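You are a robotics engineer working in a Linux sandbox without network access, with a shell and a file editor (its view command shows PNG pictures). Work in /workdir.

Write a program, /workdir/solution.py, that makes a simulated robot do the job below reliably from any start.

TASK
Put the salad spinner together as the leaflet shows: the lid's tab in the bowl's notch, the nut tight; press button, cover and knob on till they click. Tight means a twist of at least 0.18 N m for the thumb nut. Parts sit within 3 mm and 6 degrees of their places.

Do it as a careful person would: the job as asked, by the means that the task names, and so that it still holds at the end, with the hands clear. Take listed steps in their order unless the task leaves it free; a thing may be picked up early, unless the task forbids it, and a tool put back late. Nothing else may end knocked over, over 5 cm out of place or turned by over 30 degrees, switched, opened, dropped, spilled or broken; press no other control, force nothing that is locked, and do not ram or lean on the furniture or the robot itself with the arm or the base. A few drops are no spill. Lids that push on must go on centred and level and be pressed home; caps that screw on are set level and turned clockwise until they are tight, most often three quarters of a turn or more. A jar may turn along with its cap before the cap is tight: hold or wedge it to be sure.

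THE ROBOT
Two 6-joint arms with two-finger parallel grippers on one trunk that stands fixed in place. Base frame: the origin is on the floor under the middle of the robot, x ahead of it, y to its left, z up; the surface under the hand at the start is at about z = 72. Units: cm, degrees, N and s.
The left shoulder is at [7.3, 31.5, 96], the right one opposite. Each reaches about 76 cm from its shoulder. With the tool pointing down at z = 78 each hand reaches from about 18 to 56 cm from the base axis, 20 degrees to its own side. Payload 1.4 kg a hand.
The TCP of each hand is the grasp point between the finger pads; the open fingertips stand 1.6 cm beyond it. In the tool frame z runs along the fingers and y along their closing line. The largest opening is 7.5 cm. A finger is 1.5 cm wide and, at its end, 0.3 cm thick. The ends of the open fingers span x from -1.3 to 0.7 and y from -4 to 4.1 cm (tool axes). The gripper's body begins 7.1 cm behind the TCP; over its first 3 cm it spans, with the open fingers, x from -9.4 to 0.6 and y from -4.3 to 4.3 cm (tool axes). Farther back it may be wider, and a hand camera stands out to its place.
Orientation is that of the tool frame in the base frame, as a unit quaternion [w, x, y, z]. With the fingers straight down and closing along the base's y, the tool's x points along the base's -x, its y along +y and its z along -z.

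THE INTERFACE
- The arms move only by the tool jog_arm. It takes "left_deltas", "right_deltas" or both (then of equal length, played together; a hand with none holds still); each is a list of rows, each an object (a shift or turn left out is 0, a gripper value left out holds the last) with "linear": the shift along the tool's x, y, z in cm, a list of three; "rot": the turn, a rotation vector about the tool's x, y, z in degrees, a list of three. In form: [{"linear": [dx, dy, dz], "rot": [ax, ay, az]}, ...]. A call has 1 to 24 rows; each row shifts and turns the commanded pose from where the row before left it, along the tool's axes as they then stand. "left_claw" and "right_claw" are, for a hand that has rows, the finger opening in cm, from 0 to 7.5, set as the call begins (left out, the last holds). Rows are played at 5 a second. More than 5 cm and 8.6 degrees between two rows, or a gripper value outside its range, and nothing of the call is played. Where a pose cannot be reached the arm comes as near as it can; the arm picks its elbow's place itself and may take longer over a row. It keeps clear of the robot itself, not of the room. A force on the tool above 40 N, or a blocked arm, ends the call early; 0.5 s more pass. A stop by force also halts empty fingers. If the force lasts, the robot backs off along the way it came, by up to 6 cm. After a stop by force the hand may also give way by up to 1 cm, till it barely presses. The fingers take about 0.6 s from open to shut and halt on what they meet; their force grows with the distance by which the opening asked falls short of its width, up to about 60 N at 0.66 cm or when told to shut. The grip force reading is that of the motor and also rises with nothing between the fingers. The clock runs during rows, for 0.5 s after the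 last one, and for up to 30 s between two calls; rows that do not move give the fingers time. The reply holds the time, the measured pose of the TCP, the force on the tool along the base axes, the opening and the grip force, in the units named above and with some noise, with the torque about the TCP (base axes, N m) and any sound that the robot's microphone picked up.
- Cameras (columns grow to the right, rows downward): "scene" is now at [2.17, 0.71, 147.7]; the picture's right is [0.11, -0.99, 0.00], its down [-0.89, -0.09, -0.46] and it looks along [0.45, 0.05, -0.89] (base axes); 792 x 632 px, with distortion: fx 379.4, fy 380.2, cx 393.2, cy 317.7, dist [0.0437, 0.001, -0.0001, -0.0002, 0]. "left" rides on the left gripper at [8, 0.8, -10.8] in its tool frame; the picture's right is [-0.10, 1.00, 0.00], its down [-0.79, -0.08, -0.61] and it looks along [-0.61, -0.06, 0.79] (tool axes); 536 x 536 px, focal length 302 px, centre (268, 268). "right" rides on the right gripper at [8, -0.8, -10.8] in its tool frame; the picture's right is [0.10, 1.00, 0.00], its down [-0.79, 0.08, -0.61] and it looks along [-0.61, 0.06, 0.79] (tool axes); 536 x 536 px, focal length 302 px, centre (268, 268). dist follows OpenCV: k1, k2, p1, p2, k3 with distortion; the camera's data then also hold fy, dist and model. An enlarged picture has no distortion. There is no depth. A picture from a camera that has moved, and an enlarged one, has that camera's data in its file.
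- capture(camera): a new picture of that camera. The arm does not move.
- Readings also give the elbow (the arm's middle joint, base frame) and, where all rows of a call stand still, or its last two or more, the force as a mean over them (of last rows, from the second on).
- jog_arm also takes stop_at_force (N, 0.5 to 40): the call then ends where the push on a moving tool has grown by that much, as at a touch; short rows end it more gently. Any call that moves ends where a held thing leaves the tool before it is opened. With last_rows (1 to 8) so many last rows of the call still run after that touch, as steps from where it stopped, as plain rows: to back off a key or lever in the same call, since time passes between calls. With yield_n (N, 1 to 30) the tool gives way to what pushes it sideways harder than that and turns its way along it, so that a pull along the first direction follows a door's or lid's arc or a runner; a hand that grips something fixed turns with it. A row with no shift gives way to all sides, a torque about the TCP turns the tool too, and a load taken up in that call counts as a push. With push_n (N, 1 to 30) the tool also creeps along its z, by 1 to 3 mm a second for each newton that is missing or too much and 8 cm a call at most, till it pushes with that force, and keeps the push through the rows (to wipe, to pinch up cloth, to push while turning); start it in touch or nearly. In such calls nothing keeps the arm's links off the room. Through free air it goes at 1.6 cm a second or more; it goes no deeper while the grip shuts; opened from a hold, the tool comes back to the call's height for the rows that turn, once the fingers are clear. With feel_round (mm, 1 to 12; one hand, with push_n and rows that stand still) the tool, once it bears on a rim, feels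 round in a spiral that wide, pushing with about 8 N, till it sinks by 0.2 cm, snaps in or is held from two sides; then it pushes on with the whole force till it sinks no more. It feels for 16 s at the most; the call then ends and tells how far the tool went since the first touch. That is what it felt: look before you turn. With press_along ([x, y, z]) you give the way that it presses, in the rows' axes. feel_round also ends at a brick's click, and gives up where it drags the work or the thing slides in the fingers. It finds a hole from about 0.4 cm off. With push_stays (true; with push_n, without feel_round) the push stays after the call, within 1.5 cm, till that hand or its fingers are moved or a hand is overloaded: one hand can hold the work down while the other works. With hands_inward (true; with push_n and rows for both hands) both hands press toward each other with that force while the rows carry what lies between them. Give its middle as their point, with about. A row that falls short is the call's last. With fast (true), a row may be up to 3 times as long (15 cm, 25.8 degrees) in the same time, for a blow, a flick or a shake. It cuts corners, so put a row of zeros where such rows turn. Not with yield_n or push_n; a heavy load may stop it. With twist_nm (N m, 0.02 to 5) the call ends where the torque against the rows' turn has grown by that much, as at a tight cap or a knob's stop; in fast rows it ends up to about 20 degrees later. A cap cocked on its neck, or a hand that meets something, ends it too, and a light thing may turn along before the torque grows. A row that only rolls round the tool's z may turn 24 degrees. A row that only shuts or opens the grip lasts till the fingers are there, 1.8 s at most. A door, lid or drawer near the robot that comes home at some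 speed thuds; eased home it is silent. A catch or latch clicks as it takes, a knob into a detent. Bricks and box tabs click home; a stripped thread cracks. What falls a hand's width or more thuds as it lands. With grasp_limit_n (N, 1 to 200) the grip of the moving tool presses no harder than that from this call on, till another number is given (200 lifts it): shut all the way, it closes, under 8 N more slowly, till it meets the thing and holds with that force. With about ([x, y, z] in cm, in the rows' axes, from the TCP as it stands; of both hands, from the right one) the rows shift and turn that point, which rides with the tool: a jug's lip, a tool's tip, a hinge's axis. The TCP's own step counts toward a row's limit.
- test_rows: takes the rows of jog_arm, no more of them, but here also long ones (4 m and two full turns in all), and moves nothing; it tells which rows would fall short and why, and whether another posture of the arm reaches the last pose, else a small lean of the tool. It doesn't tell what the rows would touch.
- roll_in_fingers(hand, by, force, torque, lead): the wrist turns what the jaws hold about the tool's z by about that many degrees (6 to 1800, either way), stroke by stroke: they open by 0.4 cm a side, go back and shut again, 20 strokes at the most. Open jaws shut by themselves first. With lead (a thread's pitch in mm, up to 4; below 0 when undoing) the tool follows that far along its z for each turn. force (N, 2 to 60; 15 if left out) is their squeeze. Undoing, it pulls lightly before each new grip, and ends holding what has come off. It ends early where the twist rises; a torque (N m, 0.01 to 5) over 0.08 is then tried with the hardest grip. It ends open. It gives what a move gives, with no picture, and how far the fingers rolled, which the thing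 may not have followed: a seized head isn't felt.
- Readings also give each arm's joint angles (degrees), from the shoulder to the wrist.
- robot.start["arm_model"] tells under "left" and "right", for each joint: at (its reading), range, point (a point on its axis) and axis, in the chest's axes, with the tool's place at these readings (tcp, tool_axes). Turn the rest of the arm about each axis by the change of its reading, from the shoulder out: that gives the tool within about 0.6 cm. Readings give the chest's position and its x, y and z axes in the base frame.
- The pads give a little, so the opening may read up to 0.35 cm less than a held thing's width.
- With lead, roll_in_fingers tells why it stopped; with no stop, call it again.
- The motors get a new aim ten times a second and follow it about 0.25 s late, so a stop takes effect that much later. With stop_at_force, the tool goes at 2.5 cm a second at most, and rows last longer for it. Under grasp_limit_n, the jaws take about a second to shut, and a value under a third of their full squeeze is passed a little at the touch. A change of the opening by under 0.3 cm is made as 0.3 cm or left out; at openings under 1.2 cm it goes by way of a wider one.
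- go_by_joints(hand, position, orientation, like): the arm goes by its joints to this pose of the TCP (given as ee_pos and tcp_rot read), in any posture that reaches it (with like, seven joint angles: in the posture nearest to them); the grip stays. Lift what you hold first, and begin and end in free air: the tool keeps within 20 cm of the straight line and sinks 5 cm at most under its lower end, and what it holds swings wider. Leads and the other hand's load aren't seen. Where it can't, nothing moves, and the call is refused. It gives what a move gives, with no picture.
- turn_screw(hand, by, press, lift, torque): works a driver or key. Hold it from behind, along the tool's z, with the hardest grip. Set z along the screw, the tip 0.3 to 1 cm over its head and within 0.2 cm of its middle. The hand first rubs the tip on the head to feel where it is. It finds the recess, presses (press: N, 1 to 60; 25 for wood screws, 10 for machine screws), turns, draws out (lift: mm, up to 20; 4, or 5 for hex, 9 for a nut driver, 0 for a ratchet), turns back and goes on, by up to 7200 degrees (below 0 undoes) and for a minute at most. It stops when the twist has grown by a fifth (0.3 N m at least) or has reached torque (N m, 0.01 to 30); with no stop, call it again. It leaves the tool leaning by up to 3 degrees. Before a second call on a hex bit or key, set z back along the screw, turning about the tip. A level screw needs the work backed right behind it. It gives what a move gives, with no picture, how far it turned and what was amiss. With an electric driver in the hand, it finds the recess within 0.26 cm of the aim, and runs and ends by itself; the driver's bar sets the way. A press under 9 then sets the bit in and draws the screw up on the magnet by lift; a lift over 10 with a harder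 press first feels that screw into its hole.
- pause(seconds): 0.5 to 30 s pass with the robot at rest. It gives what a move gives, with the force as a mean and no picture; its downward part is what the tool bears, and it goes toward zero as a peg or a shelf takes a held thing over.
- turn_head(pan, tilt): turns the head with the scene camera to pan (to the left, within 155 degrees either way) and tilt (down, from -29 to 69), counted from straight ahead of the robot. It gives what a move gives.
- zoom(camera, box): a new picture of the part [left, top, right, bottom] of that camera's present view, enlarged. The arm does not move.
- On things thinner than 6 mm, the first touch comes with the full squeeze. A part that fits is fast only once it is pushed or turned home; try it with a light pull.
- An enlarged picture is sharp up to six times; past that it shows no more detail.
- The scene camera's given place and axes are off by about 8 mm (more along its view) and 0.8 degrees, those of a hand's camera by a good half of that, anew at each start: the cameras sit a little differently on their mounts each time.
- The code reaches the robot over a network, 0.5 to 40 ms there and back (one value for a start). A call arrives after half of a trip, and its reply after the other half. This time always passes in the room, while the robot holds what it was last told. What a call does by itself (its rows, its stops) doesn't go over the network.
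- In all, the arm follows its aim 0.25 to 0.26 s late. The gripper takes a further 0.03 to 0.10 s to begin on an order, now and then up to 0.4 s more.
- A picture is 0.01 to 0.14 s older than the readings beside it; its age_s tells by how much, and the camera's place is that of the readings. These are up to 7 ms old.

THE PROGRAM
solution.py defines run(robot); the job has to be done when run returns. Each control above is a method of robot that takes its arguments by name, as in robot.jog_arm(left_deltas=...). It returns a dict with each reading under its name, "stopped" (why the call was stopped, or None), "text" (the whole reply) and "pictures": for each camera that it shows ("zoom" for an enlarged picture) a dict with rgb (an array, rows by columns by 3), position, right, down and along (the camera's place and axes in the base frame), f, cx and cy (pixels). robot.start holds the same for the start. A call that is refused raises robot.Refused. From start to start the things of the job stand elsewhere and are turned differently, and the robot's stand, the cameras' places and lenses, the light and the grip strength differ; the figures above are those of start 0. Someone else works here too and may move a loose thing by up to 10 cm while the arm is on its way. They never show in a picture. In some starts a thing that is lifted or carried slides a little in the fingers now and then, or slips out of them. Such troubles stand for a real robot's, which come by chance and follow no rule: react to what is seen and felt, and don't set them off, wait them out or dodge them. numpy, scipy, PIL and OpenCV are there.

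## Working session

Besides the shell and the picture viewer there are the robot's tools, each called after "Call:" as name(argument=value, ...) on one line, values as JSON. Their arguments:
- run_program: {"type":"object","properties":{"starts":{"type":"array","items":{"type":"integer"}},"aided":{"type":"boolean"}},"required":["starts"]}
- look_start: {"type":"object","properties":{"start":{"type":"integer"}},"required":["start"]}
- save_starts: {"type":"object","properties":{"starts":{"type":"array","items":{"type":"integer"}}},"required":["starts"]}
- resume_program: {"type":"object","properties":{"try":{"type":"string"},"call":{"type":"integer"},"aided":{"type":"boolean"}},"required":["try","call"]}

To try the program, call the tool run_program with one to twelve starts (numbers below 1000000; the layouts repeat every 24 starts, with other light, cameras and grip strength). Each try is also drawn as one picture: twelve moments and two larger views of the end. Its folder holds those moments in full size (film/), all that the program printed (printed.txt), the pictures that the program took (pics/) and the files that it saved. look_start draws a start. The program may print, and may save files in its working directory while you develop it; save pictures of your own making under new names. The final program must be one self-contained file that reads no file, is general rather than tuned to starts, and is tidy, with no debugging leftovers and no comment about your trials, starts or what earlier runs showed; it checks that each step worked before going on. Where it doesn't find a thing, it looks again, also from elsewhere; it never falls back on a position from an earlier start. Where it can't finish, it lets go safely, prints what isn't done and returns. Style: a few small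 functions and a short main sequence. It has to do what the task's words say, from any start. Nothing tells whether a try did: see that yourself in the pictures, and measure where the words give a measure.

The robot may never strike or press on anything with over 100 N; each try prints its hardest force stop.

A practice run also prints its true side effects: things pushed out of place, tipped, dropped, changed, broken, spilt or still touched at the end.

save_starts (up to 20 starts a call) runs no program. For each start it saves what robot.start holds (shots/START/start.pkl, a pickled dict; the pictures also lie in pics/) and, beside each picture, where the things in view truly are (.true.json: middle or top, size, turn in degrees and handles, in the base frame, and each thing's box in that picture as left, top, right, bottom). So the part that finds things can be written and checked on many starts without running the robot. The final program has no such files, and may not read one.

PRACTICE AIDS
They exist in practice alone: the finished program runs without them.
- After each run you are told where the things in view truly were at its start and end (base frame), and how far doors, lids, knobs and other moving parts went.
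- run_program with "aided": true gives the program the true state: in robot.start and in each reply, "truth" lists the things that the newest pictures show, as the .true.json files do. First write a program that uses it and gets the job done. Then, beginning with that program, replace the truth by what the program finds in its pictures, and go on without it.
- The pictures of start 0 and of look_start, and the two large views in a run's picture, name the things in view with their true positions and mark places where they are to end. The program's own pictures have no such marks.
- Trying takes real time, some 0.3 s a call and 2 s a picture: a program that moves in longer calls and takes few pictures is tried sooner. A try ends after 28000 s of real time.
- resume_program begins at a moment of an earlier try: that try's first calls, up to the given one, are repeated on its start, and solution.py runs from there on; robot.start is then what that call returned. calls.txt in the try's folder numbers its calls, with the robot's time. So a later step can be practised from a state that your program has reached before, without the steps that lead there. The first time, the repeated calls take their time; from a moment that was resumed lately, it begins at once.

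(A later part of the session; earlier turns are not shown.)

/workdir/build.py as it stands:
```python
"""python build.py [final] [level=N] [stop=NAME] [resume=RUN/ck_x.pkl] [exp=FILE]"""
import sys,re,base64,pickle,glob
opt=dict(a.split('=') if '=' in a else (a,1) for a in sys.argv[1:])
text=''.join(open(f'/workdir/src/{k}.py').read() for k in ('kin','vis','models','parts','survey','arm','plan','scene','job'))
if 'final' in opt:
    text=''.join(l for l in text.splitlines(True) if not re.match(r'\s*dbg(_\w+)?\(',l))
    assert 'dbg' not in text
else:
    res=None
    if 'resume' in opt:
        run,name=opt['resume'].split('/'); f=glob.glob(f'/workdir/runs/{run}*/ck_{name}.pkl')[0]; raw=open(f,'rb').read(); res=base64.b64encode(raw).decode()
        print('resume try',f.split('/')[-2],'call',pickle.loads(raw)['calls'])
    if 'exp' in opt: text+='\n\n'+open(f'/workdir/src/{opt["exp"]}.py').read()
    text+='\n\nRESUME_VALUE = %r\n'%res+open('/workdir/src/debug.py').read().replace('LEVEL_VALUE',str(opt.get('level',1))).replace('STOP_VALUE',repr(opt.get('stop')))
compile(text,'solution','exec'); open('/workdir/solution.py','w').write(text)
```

```bash
cd /workdir && grep -n "refind nut\|find nut\|plan nut\|sight nut\|gripped\|held 0\|PECK nut\|down \[\|INSPECT\|MISHAP\|align\|height" runs/079_start230/log.txt | cut -c1-190 | head -90; diff -r src_ctx16 src | grep -v exp_nut
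```

```text
29:  40  717   refind nut 0.77 (55.61 -15.28 84.63 t4.4 y-90.5) shown 0.09
30:  42  717   find nut [ 26.7 -28.2  73.2] 0.88 (27.45 -29.16 71.96 t177.2 y-112.9)
32:  43  717   plan nut right to (32.49 -25.49 74.38 t105.0 y-45.0) cost 6.62 q [  3.63  55.51   9.23 -29.17   1.23   3.44] [ 25.26  18.49  59.63 -94.99 -37.61 -63.1 ] grip [-0.93  0.   -0.5
33:  47  734   sight nut 0.87 (26.76 -28.62 73.03 t179.1 y130.3) [-0.05 -0.22 -0.92 -3.09 -1.3   0.04]
34:  51  739   sight nut 0.77 (26.78 -28.60 73.14 t178.0 y160.0) [ 0.02  0.03  0.12 -1.14 -0.05  0.01]
35:  54  741   sight nut 0.66 (26.81 -28.63 73.18 t179.3 y-29.5) [ 0.03 -0.03  0.04  2.1   0.45 -0.03]
37:  57  745   gripped 2.49 want 2.60 [-0.    0.05 -0.07  0.35  1.21 -0.25]
38:  60  747   held 0.72 [ 0.04 -0.02  0.05 -2.68  0.27  0.01] opening 2.49
43:  79  773   refind nut 0.66 (34.46 -27.10 72.20 t116.8 y-42.2) shown 1.00
44:  81  773   find nut [ 34.5 -27.   73.2] 0.88 (35.11 -27.64 72.04 t177.2 y-65.8)
46:  82  773   plan nut left to (32.03 26.03 74.21 t95.0 y-15.0) cost 7.28 q [-62.97  69.37 -32.79 -80.59  -2.28  -0.61] [ 10.04  57.83   4.08 -28.93 -23.05  26.96] grip [ 0.4   0.7  -0.64]
47:  87  797   sight nut 0.83 (34.28 -27.67 73.73 t179.1 y-109.8) [-0.03 -0.72 -0.23 -0.82 -1.74 -0.02]
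48:  91  801   sight nut 0.84 (34.10 -27.60 73.81 t179.5 y-151.4) [-0.18  0.07  0.09 -0.27 -0.43 -0.  ]
49:  95  804   sight nut 0.84 (34.22 -27.55 73.85 t179.8 y-31.0) [ 0.12  0.04  0.04 -0.41  0.08  0.  ]
51:  99  809   gripped 2.41 want 2.60 [-0.16 -0.02 -0.04  0.79 -0.6   0.67]
52: 102  811   held 0.80 [-0.01  0.01  0.19 -0.47  0.05 -0.  ] opening 2.41
57: 118  834   refind nut 0.92 (33.27 26.89 72.17 t85.6 y-25.2) shown 1.00
59: 119  834   plan nut right to (33.13 -26.03 73.03 t10.0 y-75.0) cost 2.72 q [ 66.91  62.7  -17.59 -90.82 -12.69 -21.35] [  1.06  57.57  -2.44 -27.03   7.47 -12.24] grip [0.54 0.93 1.42]
60: 124  852   sight nut 0.62 (32.87 27.04 73.68 t86.5 y-26.8) [ 0.2   0.68 -0.02  0.57 -0.66 -0.31]
61: 128  856   sight nut 0.74 (32.63 27.06 73.80 t85.4 y-25.9) [-0.23  0.03  0.12 -0.66  0.8   0.74]
62: 131  858   sight nut 0.85 (32.65 27.00 73.79 t85.5 y-24.8) [ 0.01 -0.06 -0.    0.07  0.02  0.81]
64: 134  863   gripped 2.39 want 2.60 [ 0.24 -0.08 -0.1   0.09 -0.31  0.5 ]
65: 137  864   held 0.89 [ 0.06  0.02  0.16  0.13 -0.14 -0.03] opening 2.39
70: 154  890   refind nut 0.87 (33.70 -26.57 70.40 t1.0 y-75.4) shown 1.00
72: 154  890   plan nut right home cost 0.15 q [  8.1   19.81  55.76 -95.7    6.    22.39] [ 16.92  46.28 -30.64 -36.59  -0.73   0.77] grip [ 0.08 -0.29  1.87]
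73: 158  902   sight nut 0.84 (33.24 -25.86 71.67 t0.2 y-72.1) [ 0.35  0.   -0.76  0.83  0.49  0.  ]
74: 162  906   sight nut 0.83 (33.16 -26.02 71.74 t0.1 y-76.2) [-0.08 -0.16  0.08 -0.1   0.22 -0.  ]
75: 166  909   sight nut 0.83 (33.16 -26.02 71.81 t0.3 y-75.7) [ 0.    0.    0.06 -0.26  0.04  0.  ]
77: 169  914   gripped 2.45 want 2.60 [-0.09  0.02 -0.04  0.67 -0.25  0.55]
78: 172  915   held 0.82 [ 0.1  -0.    0.01 -0.36 -0.29 -0.  ] opening 2.45
82: 179  927   held 0.78 [-0.    0.    0.   -0.03 -0.06 -0.  ] opening 2.45
83: 179  927   align [ 0.03 -0.18  0.47  0.33 -0.65 -0.03]
85: 181  928   held 0.74 [ 0.   -0.   -0.    0.01  0.01  0.  ] opening 2.45
86: 181  928   align [ 0.04  0.05 -0.21  1.02  0.13 -1.52]
88: 186  931   held 0.77 [-0.   -0.02  0.01 -1.12  0.24  0.  ] opening 2.45
89: 186  931   PECK nut 0.40 to [ 0.21  0.03  0.02 -0.04  0.15 -1.63]
91: 191  934   held 0.77 [-0.01 -0.    0.   -0.08  0.03  0.  ] opening 2.45
92: 191  934   down [ 0.2   0.03  0.03 -0.11  0.2  -1.72]
95: 196  938   INSPECT nut 0.82 (54.69 -15.34 87.28 t0.2 y-91.4) [0.17 0.02 0.19] yaw -0.27
106: 219  976   nut 0.83 [0.11 0.12 0.11] height 0.71
107: 224  982   nut 0.75 [ 0.07 -0.29  0.13] height 0.85
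109: 237 1006   nut 0.75 [ 0.02  0.01 -0.06] height 0.79
111: 247 1026   nut 0.77 [-0.05 -0.01 -0.03] height 0.76
113: 257 1045   nut 0.76 [-0.05 -0.05 -0.04] height 0.72
115: 267 1064   nut 0.78 [-0.09  0.01 -0.05] height 0.68
117: 277 1083   nut 0.77 [-0.01 -0.03 -0.01] height 0.66
119: 287 1102   nut 0.79 [-0.04 -0.02 -0.04] height 0.62
121: 297 1122   nut 0.81 [-0.    0.01 -0.03] height 0.59
123: 307 1141   nut 0.74 [-0.06 -0.01 -0.05] height 0.54
125: 320 1162   nut 0.77 [-0.02 -0.02 -0.01] height 0.53
127: 330 1182   nut 0.74 [ 0.   -0.02 -0.04] height 0.48
129: 342 1202   nut 0.78 [-0.02 -0.   -0.05] height 0.43
131: 356 1224   nut 0.81 [ 0.03 -0.01 -0.02] height 0.41
133: 366 1244   nut 0.79 [-0.05  0.02 -0.04] height 0.38
135: 376 1263   nut 0.77 [-0.02 -0.03 -0.01] height 0.36
137: 390 1285   nut 0.82 [ 0.05 -0.   -0.05] height 0.31
139: 402 1306   nut 0.82 [-0.09 -0.05 -0.03] height 0.28
141: 412 1325   nut 0.80 [-0.04  0.   -0.05] height 0.23
143: 422 1344   nut 0.80 [-0.05 -0.02 -0.04] height 0.19
145: 432 1364   nut 0.78 [ 0.04  0.02 -0.02] height 0.18
147: 442 1383   nut 0.75 [-0.02 -0.02 -0.04] height 0.13
149: 454 1404   nut 0.83 [ 0.02 -0.04 -0.03] height 0.10
155: 471 1429   nut 0.85 [ 0.01  0.01 -0.03] height 0.07
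165: 497 1473   nut 0.89 [ 0.11  0.17 -0.11] height -0.05
176: 519 1508   gripped 2.26 want 2.40 [ 0.13  0.    0.29 -0.27 -0.82 -0.1 ]
177: 522 1510   held 0.86 [ 0.   -0.07  0.08 -0.07 -0.41  1.09] opening 2.26
189: 559 1564   gripped 2.24 want 2.40 [ 0.06 -0.06  0.01  0.61 -0.48  0.21]
190: 562 1566   held 0.84 [-0.02  0.15  0.1   0.11 -0.05 -0.69] opening 2.24
202: 595 1618   gripped 2.30 want 2.40 [-0.04  0.05 -0.02  0.28 -0.65  0.32]
203: 598 1620   held 0.89 [ 0.01 -0.09  0.09 -0.88 -0.5  -0.01] opening 2.30
208: 604 1630   held 0.79 [ 0.01  0.01 -0.02 -0.06  0.21  0.  ] opening 2.30
209: 604 1630   align [ 0.06 -0.04  0.17  0.75 -0.33  0.17]
211: 609 1633   held 0.83 [ 0.01 -0.   -0.01 -0.12  0.01  0.  ] opening 2.30
214: 611 1634   held 0.78 [-0.02 -0.01  0.   -0.16  0.19  0.  ] opening 2.30
215: 611 1634   down [ 0.01 -0.03  0.07  0.4   0.2   0.17]
224: 622 1645   INSPECT knob 0.84 (52.59 -21.07 86.72 t0.5 y161.9) [0.02 0.   1.14] yaw -0.21
diff -r src_ctx16/job.py src/job.py
7c7
<     view, blockers = arm.look(part.points(), slack + 0.5), scene.blockers(part)
---
>     view, blockers = arm.look(part.points(), slack + 0.5 + part.margin), scene.blockers(part)
91c91
<     if not part.placed:
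---
>     if score > 0.4 and not part.placed:
93c93
<     elif part.name in ('small gear', 'large gear'):
---
>     elif part.placed and part.name in ('small gear', 'large gear'):
126c126
<         gauge(scene, arm, arm.look(apply(arm.pose @ arm.held, part.shape.points), 1.1), True)
---
>         gauge(scene, arm, arm.look(apply(arm.pose @ arm.held, part.shape.points), 1.1 + part.margin), True)
diff -r src_ctx16/models.py src/models.py
78c78
<         lathe((1.31, 0), (1.31, 1.2), (1.11, 1.5)), mouth(circle(0.45, 24), 0)),
---
>         lathe((1.31, 0), (1.31, 1.2), (1.11, 1.5)), mouth(circle(0.53, 24), 0)),
diff -r src_ctx16/parts.py src/parts.py
3c3
< TABLE, BOARD, THREAD = 72.0, 72.8, 0.75
---
> TABLE, BOARD, THREAD = 72.0, 72.8, 0.6
51a52,53
>         # Enlarged too much, the nut's flutes would not match its round model.
>         self.margin = 3 if name == 'nut' else 0
diff -r src_ctx16/scene.py src/scene.py
94,97c94,98
<         """Look for the part where it was last seen, and else everywhere."""
<         view = self.head.look([part.middle()], part.shape.radius + 4)
<         score, T = match(view, part, [part.pose], 2.0, (0.5, 8), self.blockers(part), False)
<         dbg('  refind', part.name, score, dbg_pose(T))
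---
>         """Look for the part where it was last seen, and else everywhere. A fit that is mostly hidden tells nothing."""
>         view, blockers = self.head.look([part.middle()], part.shape.radius + 4), self.blockers(part)
>         score, T = match(view, part, [part.pose], 2.0, (0.5, 8), blockers, False)
>         shown, whole = (len(outline(view, part.shape, T, things)[0]) for things in (blockers, ()))
>         dbg('  refind', part.name, score, dbg_pose(T), 'shown', shown / max(whole, 1))
100c101
<         if score > SURE:
---
>         if score > SURE and shown > 0.4 * whole:
```

View /workdir/runs/079_start230/film.png

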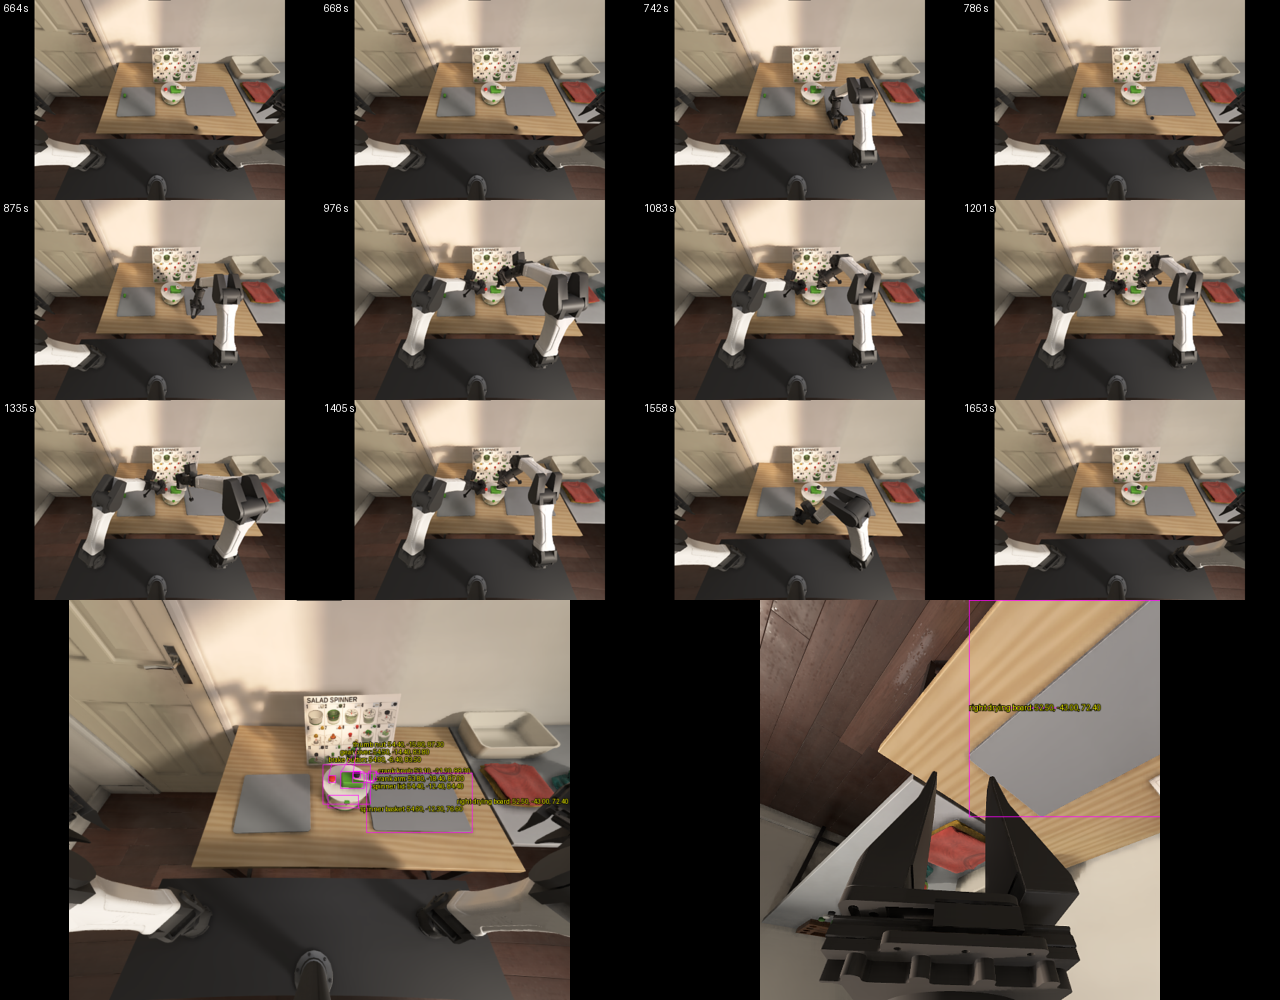

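```bash
cd /workdir && python build.py final && python lint.py && cp solution.py final_080.py && wc solution.py && diff final_077.py solution.py; awk 'length>120' solution.py | head
```

```text
unused loft at
unused lathe n
unused oblong arcs
unused edge_offsets line
unused edge_maps clarity
unused edge_maps angle
unused search doubt
unused search reach
unused __init__ self
unused attitudes step
unused attitudes rolls
unused shun ranks
unused make_parts z
unused genexpr upright
unused locate_fallen plain
unused locate_fallen ray
unused within inward
unused jacobian point
unused note_lag learnt
unused arc centre
unused hand_points shares
unused hand_points rings
unused holding poses
unused squeeze self
unused others part
unused blockers hides
unused drop_in score
unused swivel way
foreign attrs ['DOUBT', 'JERK', 'STIFFNESS', 'SUBSETS']
1966 lines
 1966 12555 96500 solution.py
424c424
<         lathe((1.31, 0), (1.31, 1.2), (1.11, 1.5)), mouth(circle(0.45, 24), 0)),
---
>         lathe((1.31, 0), (1.31, 1.2), (1.11, 1.5)), mouth(circle(0.53, 24), 0)),
430c430
< TABLE, BOARD, THREAD = 72.0, 72.8, 0.75
---
> TABLE, BOARD, THREAD = 72.0, 72.8, 0.6
478a479,480
>         # Enlarged too much, the nut's flutes would not match its round model.
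>         self.margin = 3 if name == 'nut' else 0
1331,1333c1333,1336
<         """Look for the part where it was last seen, and else everywhere."""
<         view = self.head.look([part.middle()], part.shape.radius + 4)
<         score, T = match(view, part, [part.pose], 2.0, (0.5, 8), self.blockers(part), False)
---
>         """Look for the part where it was last seen, and else everywhere. A fit that is mostly hidden tells nothing."""
>         view, blockers = self.head.look([part.middle()], part.shape.radius + 4), self.blockers(part)
>         score, T = match(view, part, [part.pose], 2.0, (0.5, 8), blockers, False)
>         shown, whole = (len(outline(view, part.shape, T, things)[0]) for things in (blockers, ()))
1335c1338
<         if score > SURE:
---
>         if score > SURE and shown > 0.4 * whole:
1516c1519
<     view, blockers = arm.look(part.points(), slack + 0.5), scene.blockers(part)
---
>     view, blockers = arm.look(part.points(), slack + 0.5 + part.margin), scene.blockers(part)
1589c1592
<     if not part.placed:
---
>     if score > 0.4 and not part.placed:
1591c1594
<     elif part.name in ('small gear', 'large gear'):
---
>     elif part.placed and part.name in ('small gear', 'large gear'):
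1622c1625
<         gauge(scene, arm, arm.look(apply(arm.pose @ arm.held, part.shape.points), 1.1), True)
---
>         gauge(scene, arm, arm.look(apply(arm.pose @ arm.held, part.shape.points), 1.1 + part.margin), True)
```

Call:
run_program(starts=[241,242,243,244,245,246,247,248,249,250,251,252])

```text
start 241: the program ran to its end; ended at 1354 s after 1060 calls; force stops 0; side effects: none; picture: runs/080_start241/film.png
truly, at the start (base frame, cm): spinner basket middle [55.0, -19.8, 76.5], turned -90.0 degrees; drive plate middle [61.4, -40.7, 75.2], turned 12.0 degrees; spinner lid middle [56.0, 27.3, 76.0], turned -91.0 degrees; bearing bush middle [40.0, 21.3, 73.5], turned 5.0 degrees; small gear middle [39.4, 28.9, 73.6], turned 3.0 degrees; large gear middle [37.4, 36.5, 74.6], turned 102.0 degrees; crank arm middle [38.7, -26.1, 74.1], turned 97.0 degrees; brake button middle [40.1, 47.1, 74.0], turned 83.0 degrees; gear cover middle [35.4, -2.0, 73.6], turned -58.0 degrees; thumb nut middle [36.6, -39.2, 73.5], turned 119.0 degrees; left drying board middle [51.8, 32.4, 72.4], turned -91.0 degrees; right drying board middle [50.6, -29.8, 72.4], turned -90.0 degrees; spinner bowl middle [55.0, 3.0, 76.9], turned -90.0 degrees
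truly, at the end (base frame, cm): spinner basket middle [54.6, 2.8, 76.6], turned -62.0 degrees; spinner lid middle [54.3, 2.8, 84.4], turned -92.0 degrees; bearing bush middle [54.6, 2.8, 82.3], turned -29.0 degrees; small gear middle [54.6, 2.8, 83.9], turned -39.0 degrees; large gear middle [54.5, -0.7, 84.8], turned 92.0 degrees; crank arm middle [54.7, -3.3, 87.0], turned -84.0 degrees; brake button middle [54.8, 8.8, 83.5], turned 22.0 degrees; gear cover middle [54.5, 0.7, 83.8], turned -93.0 degrees; thumb nut middle [54.4, -0.7, 87.3], turned 138.0 degrees; crank knob middle [55.0, -6.2, 88.2], turned -68.0 degrees
The knob: it does not sit right. Trying again.
The spinner is together.

start 242: the program ran to its end; ended at 1556 s after 1238 calls; force stops 0; side effects: none; picture: runs/080_start242/film.png
truly, at the start (base frame, cm): spinner basket middle [55.1, -19.4, 76.5], turned -89.0 degrees; drive plate middle [60.6, -42.6, 75.2], turned -135.0 degrees; spinner lid middle [58.4, 26.7, 76.0], turned -87.0 degrees; bearing bush middle [38.3, 30.0, 73.1], turned -29.0 degrees; small gear middle [38.5, 20.0, 73.3], turned -87.0 degrees; large gear middle [37.1, 45.7, 74.3], turned 8.0 degrees; crank arm middle [40.4, -25.5, 74.1], turned 146.0 degrees; brake button middle [43.8, 44.2, 74.0], turned -34.0 degrees; gear cover middle [35.9, 7.0, 73.6], turned 134.0 degrees; thumb nut middle [37.4, -43.0, 73.5], turned -26.0 degrees; crank knob middle [51.5, 39.9, 74.0], turned 47.0 degrees; spinner bowl middle [55.0, 3.0, 76.9], turned -90.0 degrees; right drying board middle [50.8, -29.5, 72.4], turned -89.0 degrees; left drying board middle [53.8, 31.5, 72.4], turned -87.0 degrees
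truly, at the end (base frame, cm): spinner basket middle [54.4, 2.5, 76.6], turned -65.0 degrees; drive plate middle [54.3, 2.5, 82.1], turned -94.0 degrees; spinner lid middle [54.1, 2.5, 84.4], turned -94.0 degrees; bearing bush middle [54.3, 2.5, 82.3], turned -97.0 degrees; small gear middle [54.3, 2.5, 83.9], turned -102.0 degrees; large gear middle [54.1, -1.0, 84.8], turned -88.0 degrees; crank arm middle [54.4, -3.6, 87.0], turned -86.0 degrees; brake button middle [54.7, 8.5, 83.5], turned -8.0 degrees; gear cover middle [54.2, 0.5, 83.8], turned -93.0 degrees; thumb nut middle [54.1, -1.0, 87.3], turned 11.0 degrees; crank knob middle [54.6, -6.5, 88.3], turned 121.0 degrees
The button: it is not where it was. Trying again.
The spinner is together.

start 243: the program ran to its end; ended at 1511 s after 1200 calls; force stops 0; side effects: none; picture: runs/080_start243/film.png
truly, at the start (base frame, cm): spinner basket middle [55.9, -24.8, 76.5], turned -88.0 degrees; drive plate middle [58.2, -47.4, 75.2], turned 20.0 degrees; spinner lid middle [56.7, 22.6, 76.0], turned -87.0 degrees; bearing bush middle [46.0, 42.2, 73.5], turned 64.0 degrees; small gear middle [36.2, 34.1, 73.3], turned 135.0 degrees; large gear middle [40.4, 21.7, 74.6], turned 24.0 degrees; crank arm middle [38.6, -36.1, 74.1], turned 81.0 degrees; brake button middle [37.3, 42.1, 73.2], turned 145.0 degrees; gear cover middle [36.8, -2.8, 73.6], turned 122.0 degrees; thumb nut middle [40.3, -52.9, 73.5], turned 15.0 degrees; crank knob middle [57.7, 39.3, 74.0], turned 115.0 degrees; left drying board middle [53.1, 28.0, 72.4], turned -81.0 degrees; spinner bowl middle [55.0, -2.0, 76.9], turned -90.0 degrees; right drying board middle [51.8, -34.9, 72.4], turned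 -88.0 degrees
truly, at the end (base frame, cm): spinner basket middle [54.4, -2.5, 76.6], turned -58.0 degrees; spinner lid middle [54.2, -2.5, 84.4], turned -94.0 degrees; bearing bush middle [54.4, -2.5, 82.3], turned -2.0 degrees; small gear middle [54.5, -2.4, 83.9], turned 63.0 degrees; large gear middle [54.2, -6.0, 84.8], turned -10.0 degrees; crank arm middle [53.9, -8.6, 87.0], turned -97.0 degrees; brake button middle [54.8, 3.4, 83.5], turned 94.0 degrees; gear cover middle [54.3, -4.6, 83.8], turned -94.0 degrees; thumb nut middle [54.2, -6.0, 87.3], turned 54.0 degrees; crank knob middle [53.5, -11.5, 88.3], turned -50.0 degrees
The small gear: it is not where it was. Trying again.
The spinner is together.

start 244: the program ran to its end; ended at 1380 s after 1067 calls; force stops 0; side effects: none; picture: runs/080_start244/film.png
truly, at the start (base frame, cm): spinner basket middle [58.3, -29.1, 76.5], turned -92.0 degrees; drive plate middle [61.3, -51.0, 75.2], turned 43.0 degrees; spinner lid middle [57.1, 18.4, 76.0], turned -83.0 degrees; bearing bush middle [40.5, 11.2, 73.5], turned -11.0 degrees; small gear middle [38.9, 30.7, 73.6], turned 14.0 degrees; large gear middle [38.7, 21.7, 74.6], turned -100.0 degrees; crank arm middle [38.0, -33.9, 73.8], turned -88.0 degrees; brake button middle [46.0, 33.8, 74.0], turned 62.0 degrees; gear cover middle [43.0, -23.2, 74.4], turned -6.0 degrees; thumb nut middle [36.7, -56.3, 72.7], turned -163.0 degrees; crank knob middle [55.9, 37.3, 74.0], turned 167.0 degrees; left drying board middle [52.2, 22.9, 72.4], turned -83.0 degrees; right drying board middle [53.5, -38.9, 72.4], turned -92.0 degrees; spinner bowl middle [55.0, -7.0, 76.9], turned -90.0 degrees
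truly, at the end (base frame, cm): spinner basket middle [54.4, -7.3, 76.6], turned -87.0 degrees; spinner lid middle [54.2, -7.4, 84.4], turned -93.0 degrees; bearing bush middle [54.3, -7.3, 82.3], turned 1.0 degrees; small gear middle [54.4, -7.3, 83.9], turned 6.0 degrees; large gear middle [54.2, -10.9, 84.8], turned -98.0 degrees; crank arm middle [53.8, -13.5, 87.0], turned -99.0 degrees; brake button middle [54.7, -1.4, 83.5], turned 13.0 degrees; gear cover middle [54.2, -9.4, 83.8], turned -93.0 degrees; thumb nut middle [54.2, -10.8, 87.3], turned -119.0 degrees; crank knob middle [53.4, -16.3, 88.3], turned 171.0 degrees; right drying board middle [53.5, -38.9, 72.4], turned -92.0 degrees
The spinner is together.

start 245: the program ran to its end; ended at 1439 s after 1095 calls; force stops 0; side effects: none; picture: runs/080_start245/film.png
truly, at the start (base frame, cm): spinner basket middle [57.0, -18.0, 76.5], turned -90.0 degrees; drive plate middle [55.4, -42.8, 75.2], turned 14.0 degrees; spinner lid middle [56.8, 25.5, 76.0], turned -90.0 degrees; bearing bush middle [37.0, 25.0, 73.2], turned -50.0 degrees; small gear middle [40.2, 46.6, 73.3], turned -159.0 degrees; large gear middle [36.5, 36.7, 74.3], turned -46.0 degrees; crank arm middle [37.0, -44.4, 73.9], turned 75.0 degrees; brake button middle [57.5, 48.5, 73.2], turned 22.0 degrees; gear cover middle [37.4, 2.7, 73.6], turned -53.0 degrees; thumb nut middle [41.2, -30.9, 73.5], turned -124.0 degrees; crank knob middle [57.8, 43.4, 74.0], turned 15.0 degrees; right drying board middle [52.5, -28.0, 72.4], turned -90.0 degrees; spinner bowl middle [55.0, 3.0, 76.9], turned -90.0 degrees; left drying board middle [52.5, 30.5, 72.4], turned -90.0 degrees
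truly, at the end (base frame, cm): spinner basket middle [54.7, 2.7, 76.6], turned -59.0 degrees; drive plate middle [54.7, 2.7, 82.1], turned 61.0 degrees; spinner lid middle [54.5, 2.6, 84.4], turned -89.0 degrees; bearing bush middle [54.7, 2.7, 82.3], turned -86.0 degrees; small gear middle [54.8, 2.7, 83.9], turned 63.0 degrees; large gear middle [54.8, -0.9, 84.8], turned -90.0 degrees; crank arm middle [54.9, -3.4, 87.0], turned -88.0 degrees; brake button middle [54.6, 8.6, 83.5], turned -24.0 degrees; gear cover middle [54.7, 0.6, 83.8], turned -89.0 degrees; thumb nut middle [54.8, -0.8, 87.3], turned -109.0 degrees; crank knob middle [55.1, -6.3, 88.3], turned -78.0 degrees
The spinner is together.

start 246: the program ran to its end; ended at 1295 s after 997 calls; force stops 0; side effects: none; picture: runs/080_start246/film.png
truly, at the start (base frame, cm): spinner basket middle [57.4, -24.0, 76.5], turned -87.0 degrees; drive plate middle [58.6, -45.8, 75.2], turned -112.0 degrees; spinner lid middle [56.8, 20.5, 76.0], turned -90.0 degrees; bearing bush middle [42.6, 14.8, 73.5], turned -133.0 degrees; small gear middle [45.0, 41.7, 73.3], turned -172.0 degrees; large gear middle [36.2, 31.1, 74.3], turned -15.0 degrees; crank arm middle [41.3, -38.0, 74.1], turned -18.0 degrees; brake button middle [45.5, 36.1, 74.0], turned 99.0 degrees; gear cover middle [35.8, -20.0, 74.2], turned -34.0 degrees; thumb nut middle [37.1, -44.8, 72.7], turned 158.0 degrees; crank knob middle [50.5, 33.6, 74.0], turned 77.0 degrees; left drying board middle [52.5, 25.5, 72.4], turned -90.0 degrees; spinner bowl middle [55.0, -2.0, 76.9], turned -90.0 degrees; right drying board middle [53.5, -34.2, 72.4], turned -87.0 degrees
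truly, at the end (base frame, cm): spinner basket middle [54.5, -2.5, 76.6], turned -55.0 degrees; spinner lid middle [54.3, -2.5, 84.4], turned -92.0 degrees; bearing bush middle [54.5, -2.5, 82.3], turned -149.0 degrees; small gear middle [54.5, -2.6, 83.9], turned 36.0 degrees; large gear middle [54.4, -6.0, 84.8], turned -97.0 degrees; crank arm middle [54.2, -8.6, 87.0], turned -94.0 degrees; brake button middle [54.8, 3.5, 83.5], turned 50.0 degrees; gear cover middle [54.4, -4.5, 83.8], turned -93.0 degrees; thumb nut middle [54.4, -5.9, 87.3], turned -157.0 degrees; crank knob middle [54.1, -11.5, 88.3], turned -45.0 degrees
The spinner is together.

start 247: the program ran to its end; ended at 1468 s after 1109 calls; force stops 0; side effects: none; picture: runs/080_start247/film.png
truly, at the start (base frame, cm): spinner basket middle [57.0, -33.0, 76.5], turned -90.0 degrees; drive plate middle [54.3, -53.4, 75.2], turned 2.0 degrees; spinner lid middle [58.0, 15.7, 76.0], turned -88.0 degrees; bearing bush middle [41.0, 6.0, 73.5], turned -76.0 degrees; small gear middle [44.1, 13.1, 73.6], turned -85.0 degrees; large gear middle [42.3, 22.7, 74.6], turned -88.0 degrees; crank arm middle [40.1, -38.0, 74.1], turned -49.0 degrees; brake button middle [45.5, 31.6, 74.0], turned -86.0 degrees; gear cover middle [35.1, -24.9, 74.0], turned 51.0 degrees; thumb nut middle [37.1, -55.6, 73.3], turned -63.0 degrees; crank knob middle [64.2, 29.9, 74.0], turned -133.0 degrees; right drying board middle [52.5, -43.0, 72.4], turned -90.0 degrees; left drying board middle [53.6, 20.6, 72.4], turned -88.0 degrees
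truly, at the end (base frame, cm): spinner basket middle [54.5, -12.4, 76.6], turned -67.0 degrees; spinner lid middle [54.4, -12.5, 84.4], turned -90.0 degrees; bearing bush middle [54.5, -12.5, 82.3], turned -116.0 degrees; small gear middle [54.5, -12.5, 83.9], turned -112.0 degrees; large gear middle [54.6, -16.0, 84.8], turned -93.0 degrees; crank arm middle [54.6, -18.7, 87.0], turned -93.0 degrees; brake button middle [54.5, -6.5, 83.5], turned -125.0 degrees; gear cover middle [54.6, -14.6, 83.8], turned -90.0 degrees; thumb nut middle [54.6, -16.0, 87.3], turned -40.0 degrees; crank knob middle [54.4, -21.6, 88.3], turned -146.0 degrees; right drying board middle [52.5, -43.0, 72.4], turned -90.0 degrees
The small gear: it is not where it was. Trying again.
The knob: the right arm stopped (right hand): the held thing left the tool; the commanded pose is now the measured one. Trying again.
The spinner is together.

start 248: the program ran to its end; ended at 1092 s after 934 calls; force stops 0; side effects: none; picture: runs/080_start248/film.png
truly, at the start (base frame, cm): spinner basket middle [57.0, -33.0, 76.5], turned -88.0 degrees; drive plate middle [66.6, -57.0, 75.2], turned 60.0 degrees; spinner lid middle [61.2, 9.8, 76.0], turned -2.0 degrees; bearing bush middle [41.2, 22.3, 73.5], turned 117.0 degrees; small gear middle [40.0, 4.8, 73.6], turned 166.0 degrees; large gear middle [39.4, 29.2, 74.6], turned 74.0 degrees; crank arm middle [37.8, -41.2, 74.1], turned -40.0 degrees; brake button middle [46.7, 24.8, 74.0], turned -72.0 degrees; gear cover middle [37.3, -13.5, 73.6], turned -62.0 degrees; thumb nut middle [40.2, -57.6, 73.5], turned -137.0 degrees; crank knob middle [63.7, 23.8, 74.0], turned 144.0 degrees; right drying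 board middle [52.9, -43.2, 72.4], turned -88.0 degrees; left drying board middle [52.5, 15.5, 72.4], turned -90.0 degrees
truly, at the end (base frame, cm): spinner basket middle [55.1, -11.9, 76.6], turned -57.0 degrees; drive plate middle [55.1, -11.9, 82.1], turned 121.0 degrees; spinner lid middle [41.2, -18.0, 80.3], turned -86.0 degrees; bearing bush middle [42.6, -17.3, 78.7], turned 99.0 degrees; small gear middle [40.7, -17.9, 79.1], turned -156.0 degrees; large gear middle [41.3, -21.3, 79.3], turned -73.0 degrees; crank arm middle [38.0, -22.2, 78.9], turned -179.0 degrees; brake button middle [41.5, -12.1, 81.9], turned -129.0 degrees; gear cover middle [41.9, -19.7, 79.1], turned -87.0 degrees; thumb nut middle [39.5, -22.4, 81.8], turned -86.0 degrees; crank knob middle [63.4, 23.4, 74.0], turned -140.0 degrees; right drying board middle [52.9, -43.2, 72.4], turned -88.0 degrees
The lid: the left arm stopped (left hand): the held thing left the tool; the commanded pose is now the measured one. Trying again.
The large gear: the left arm stopped (left hand): the held thing left the tool; the commanded pose is now the measured one. Trying again.
The button: it is not where it was. Trying again.
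The cover: the right arm stopped (right hand): the arm was blocked; the commanded pose is now the measured one. Trying again.
The nut: the lid is out of sight. Trying again.
The nut: it is not where it was. Trying again.
The nut: it is not where it was. Trying again.
The nut: it is not where it was. Trying again.
The nut: it is not where it was. Trying again.
The nut: it is not where it was. Trying again.
The nut: it is not where it was. Trying again.
The nut: it is not where it was. Trying again.
The nut: it is not where it was. Trying again.
The nut: it is not where it was. Trying again.
Stopped: no way was found to mount the nut
Not done: nut, knob, tightening the nut

start 249: the program ran to its end; ended at 471 s after 402 calls; force stops 0; side effects: none; picture: runs/080_start249/film.png
truly, at the start (base frame, cm): spinner basket middle [60.4, -14.8, 76.5], turned -91.0 degrees; drive plate middle [63.3, -37.0, 75.2], turned 72.0 degrees; spinner lid middle [57.4, 30.5, 76.0], turned -87.0 degrees; bearing bush middle [39.1, 23.3, 73.5], turned -177.0 degrees; small gear middle [44.1, 51.0, 73.3], turned -127.0 degrees; large gear middle [36.9, 46.4, 74.4], turned -20.0 degrees; crank arm middle [38.7, -41.0, 74.1], turned 64.0 degrees; brake button middle [43.8, 29.2, 74.0], turned 161.0 degrees; gear cover middle [37.6, 12.6, 73.6], turned -73.0 degrees; thumb nut middle [41.4, -33.1, 73.5], turned -89.0 degrees; crank knob middle [56.1, 46.1, 74.0], turned 90.0 degrees; right drying board middle [52.1, -24.4, 72.4], turned -89.0 degrees
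truly, at the end (base frame, cm): spinner basket middle [55.0, 8.1, 76.6], turned -71.0 degrees; drive plate middle [55.0, 8.0, 82.1], turned 120.0 degrees; spinner lid middle [54.9, 8.0, 84.4], turned -89.0 degrees; bearing bush middle [55.0, 8.0, 82.3], turned 169.0 degrees; small gear middle [46.3, 28.1, 73.6], turned -52.0 degrees; large gear middle [36.9, 46.4, 74.4], turned -20.0 degrees; crank arm middle [38.7, -41.0, 74.1], turned 64.0 degrees; brake button middle [43.7, 29.2, 74.0], turned 161.0 degrees; gear cover middle [37.6, 12.6, 73.6], turned -73.0 degrees; thumb nut middle [41.4, -33.1, 73.5], turned -89.0 degrees; crank knob middle [56.1, 46.1, 74.0], turned 90.0 degrees
The small gear: the left arm stopped in row 7 (left hand): the held thing left the tool; the commanded pose is now the measured one. Trying again.
The small gear: it is not where it was. Trying again.
The small gear: it is not where it was. Trying again.
Stopped: the small gear is nowhere to be seen
Not done: small gear, large gear, button, cover, crank, nut, knob, tightening the nut

start 250: the program ran to its end; ended at 1527 s after 1165 calls; force stops 0; side effects: none; picture: runs/080_start250/film.png
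truly, at the start (base frame, cm): spinner basket middle [55.0, -22.9, 76.5], turned -91.0 degrees; drive plate middle [62.7, -43.9, 75.2], turned 155.0 degrees; spinner lid middle [55.8, 19.9, 76.0], turned -89.0 degrees; bearing bush middle [36.0, 12.1, 73.1], turned 132.0 degrees; small gear middle [42.8, 18.6, 73.6], turned 121.0 degrees; large gear middle [39.7, 30.0, 74.6], turned -91.0 degrees; crank arm middle [39.2, -22.8, 74.1], turned 142.0 degrees; brake button middle [42.8, 46.0, 73.2], turned 43.0 degrees; gear cover middle [35.4, -11.5, 74.0], turned 4.0 degrees; thumb nut middle [36.2, -38.8, 73.5], turned -36.0 degrees; crank knob middle [61.7, 33.6, 74.0], turned 73.0 degrees; spinner bowl middle [55.0, -2.0, 76.9], turned -90.0 degrees; left drying board middle [51.5, 24.9, 72.4], turned -89.0 degrees; right drying board middle [50.4, -32.9, 72.4], turned -91.0 degrees
truly, at the end (base frame, cm): spinner basket middle [54.6, -2.3, 76.6], turned -66.0 degrees; drive plate middle [54.5, -2.3, 82.1], turned -152.0 degrees; spinner lid middle [54.3, -2.3, 84.4], turned -93.0 degrees; bearing bush middle [54.5, -2.3, 82.3], turned 76.0 degrees; small gear middle [54.5, -2.3, 83.9], turned 113.0 degrees; large gear middle [54.4, -5.8, 84.8], turned -87.0 degrees; crank arm middle [54.7, -8.4, 87.0], turned -83.0 degrees; brake button middle [54.8, 3.7, 83.5], turned -32.0 degrees; gear cover middle [54.4, -4.4, 83.8], turned -93.0 degrees; thumb nut middle [54.4, -5.8, 87.3], turned -9.0 degrees; crank knob middle [55.1, -11.3, 88.3], turned -13.0 degrees; right drying board middle [50.4, -32.9, 72.4], turned -91.0 degrees
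The spinner is together.

start 251: the program ran to its end; ended at 584 s after 434 calls; force stops 0; side effects: none; picture: runs/080_start251/film.png
truly, at the start (base frame, cm): spinner basket middle [59.7, -25.4, 76.5], turned 95.0 degrees; drive plate middle [64.4, -46.1, 75.2], turned -162.0 degrees; spinner lid middle [58.5, 20.3, 76.0], turned -88.0 degrees; bearing bush middle [37.0, 13.6, 72.7], turned -71.0 degrees; small gear middle [41.1, 18.8, 73.6], turned 97.0 degrees; large gear middle [42.7, 27.2, 74.6], turned -88.0 degrees; crank arm middle [36.9, -33.5, 74.1], turned 69.0 degrees; brake button middle [43.9, 37.5, 74.0], turned -119.0 degrees; gear cover middle [39.5, -21.0, 74.4], turned 126.0 degrees; thumb nut middle [38.5, -50.1, 73.5], turned -105.0 degrees; crank knob middle [56.0, 39.7, 73.9], turned -145.0 degrees; spinner bowl middle [55.0, -2.0, 76.9], turned -90.0 degrees; left drying board middle [54.0, 25.1, 72.4], turned -88.0 degrees; right drying board middle [51.7, -35.5, 72.4], turned -89.0 degrees
truly, at the end (base frame, cm): spinner basket middle [54.8, -2.1, 76.6], turned 158.0 degrees; drive plate middle [54.9, -2.1, 82.1], turned -119.0 degrees; spinner lid middle [59.0, 20.0, 76.0], turned -93.0 degrees; bearing bush middle [37.0, 13.6, 72.7], turned -71.0 degrees; small gear middle [41.1, 18.8, 73.6], turned 97.0 degrees; large gear middle [42.7, 27.2, 74.6], turned -88.0 degrees; crank arm middle [36.9, -33.5, 74.1], turned 69.0 degrees; brake button middle [43.9, 37.5, 74.0], turned -119.0 degrees; gear cover middle [39.5, -21.0, 74.4], turned 126.0 degrees; thumb nut middle [38.5, -50.1, 73.5], turned -105.0 degrees; crank knob middle [56.0, 39.7, 73.9], turned -145.0 degrees; right drying board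 middle [51.7, -35.5, 72.4], turned -89.0 degrees
The basket: the right arm stopped in row 6 (right hand): the held thing left the tool; the commanded pose is now the measured one. Trying again.
The lid: the fingers missed it. Trying again.
The lid: the fingers missed it. Trying again.
The lid: the fingers missed it. Trying again.
The lid: the fingers missed it. Trying again.
The lid: the fingers missed it. Trying again.
The lid: the fingers missed it. Trying again.
The lid: the fingers missed it. Trying again.
The lid: the fingers missed it. Trying again.
The lid: it is not where it was. Trying again.
The lid: the fingers missed it. Trying again.
Stopped: no way was found to mount the lid
Not done: lid, bush, small gear, large gear, button, cover, crank, nut, knob, tightening the nut

start 252: the program ran to its end; ended at 1892 s after 1544 calls; force stops 0; side effects: none; picture: runs/080_start252/film.png
truly, at the start (base frame, cm): spinner basket middle [57.0, -13.0, 76.5], turned -90.0 degrees; drive plate middle [60.1, -34.6, 75.2], turned -13.0 degrees; spinner lid middle [58.5, 32.8, 76.0], turned -86.0 degrees; bearing bush middle [38.4, 27.6, 72.8], turned -114.0 degrees; small gear middle [41.8, 54.3, 73.2], turned 0.0 degrees; large gear middle [49.3, 47.9, 74.6], turned -3.0 degrees; crank arm middle [41.8, -41.1, 74.1], turned 80.0 degrees; brake button middle [43.4, 33.7, 74.0], turned 166.0 degrees; gear cover middle [36.0, 5.4, 73.6], turned 72.0 degrees; thumb nut middle [38.8, -29.6, 73.5], turned -36.0 degrees; crank knob middle [55.8, 51.0, 74.0], turned 43.0 degrees; right drying board middle [52.5, -23.0, 72.4], turned -90.0 degrees; left drying board middle [53.9, 37.5, 72.4], turned -86.0 degrees
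truly, at the end (base frame, cm): spinner basket middle [54.9, 7.7, 76.6], turned 18.0 degrees; spinner lid middle [54.5, 7.7, 84.4], turned -89.0 degrees; bearing bush middle [54.8, 7.7, 82.3], turned -145.0 degrees; small gear middle [54.9, 7.7, 83.9], turned 44.0 degrees; large gear middle [54.7, 4.3, 84.8], turned -149.0 degrees; crank arm middle [52.3, 3.1, 87.0], turned -154.0 degrees; brake button middle [54.6, 13.7, 83.5], turned 141.0 degrees; gear cover middle [54.7, 5.7, 83.8], turned -89.0 degrees; thumb nut middle [54.8, 4.2, 87.3], turned -25.0 degrees; crank knob middle [49.7, 1.9, 88.3], turned 72.0 degrees
The cover: it would not go on. Trying again.
The spinner is together.
```

```bash
cd /workdir && ls src && wc -l src/*.py && ls runs/080_start248 && wc -l runs/080_start248/calls.txt && ls runs/080_start248/pics | head -20
```

```text
arm.py
debug.py
exp1.py
exp2.py
exp3.py
exp4.py
exp5.py
exp_a.py
exp_base.py
exp_drop.py
exp_ins.py
exp_nut.py
exp_on.py
exp_put.py
exp_t.py
job.py
kin.py
models.py
params.py
parts.py
plan.py
scene.py
survey.py
vis.py
   329 src/arm.py
   124 src/debug.py
    13 src/exp1.py
    32 src/exp2.py
    12 src/exp3.py
    25 src/exp4.py
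    16 src/exp5.py
    11 src/exp_a.py
    22 src/exp_base.py
     6 src/exp_drop.py
    30 src/exp_ins.py
    42 src/exp_nut.py
     7 src/exp_on.py
    11 src/exp_put.py
    12 src/exp_t.py
   492 src/job.py
   114 src/kin.py
    81 src/models.py
    26 src/params.py
   141 src/parts.py
   194 src/plan.py
   286 src/scene.py
   157 src/survey.py
   232 src/vis.py
  2415 total
calls.txt
film
film.png
pics
printed.txt
solution.py
934 runs/080_start248/calls.txt
000_left.json
000_left.png
000_right.json
000_right.png
000_scene.json
000_scene.png
007_scene.json
007_scene.png
008_zoom.json
008_zoom.png
009_zoom.json
009_zoom.png
010_zoom.json
010_zoom.png
011_zoom.json
011_zoom.png
012_zoom.json
012_zoom.png
013_zoom.json
013_zoom.png
```

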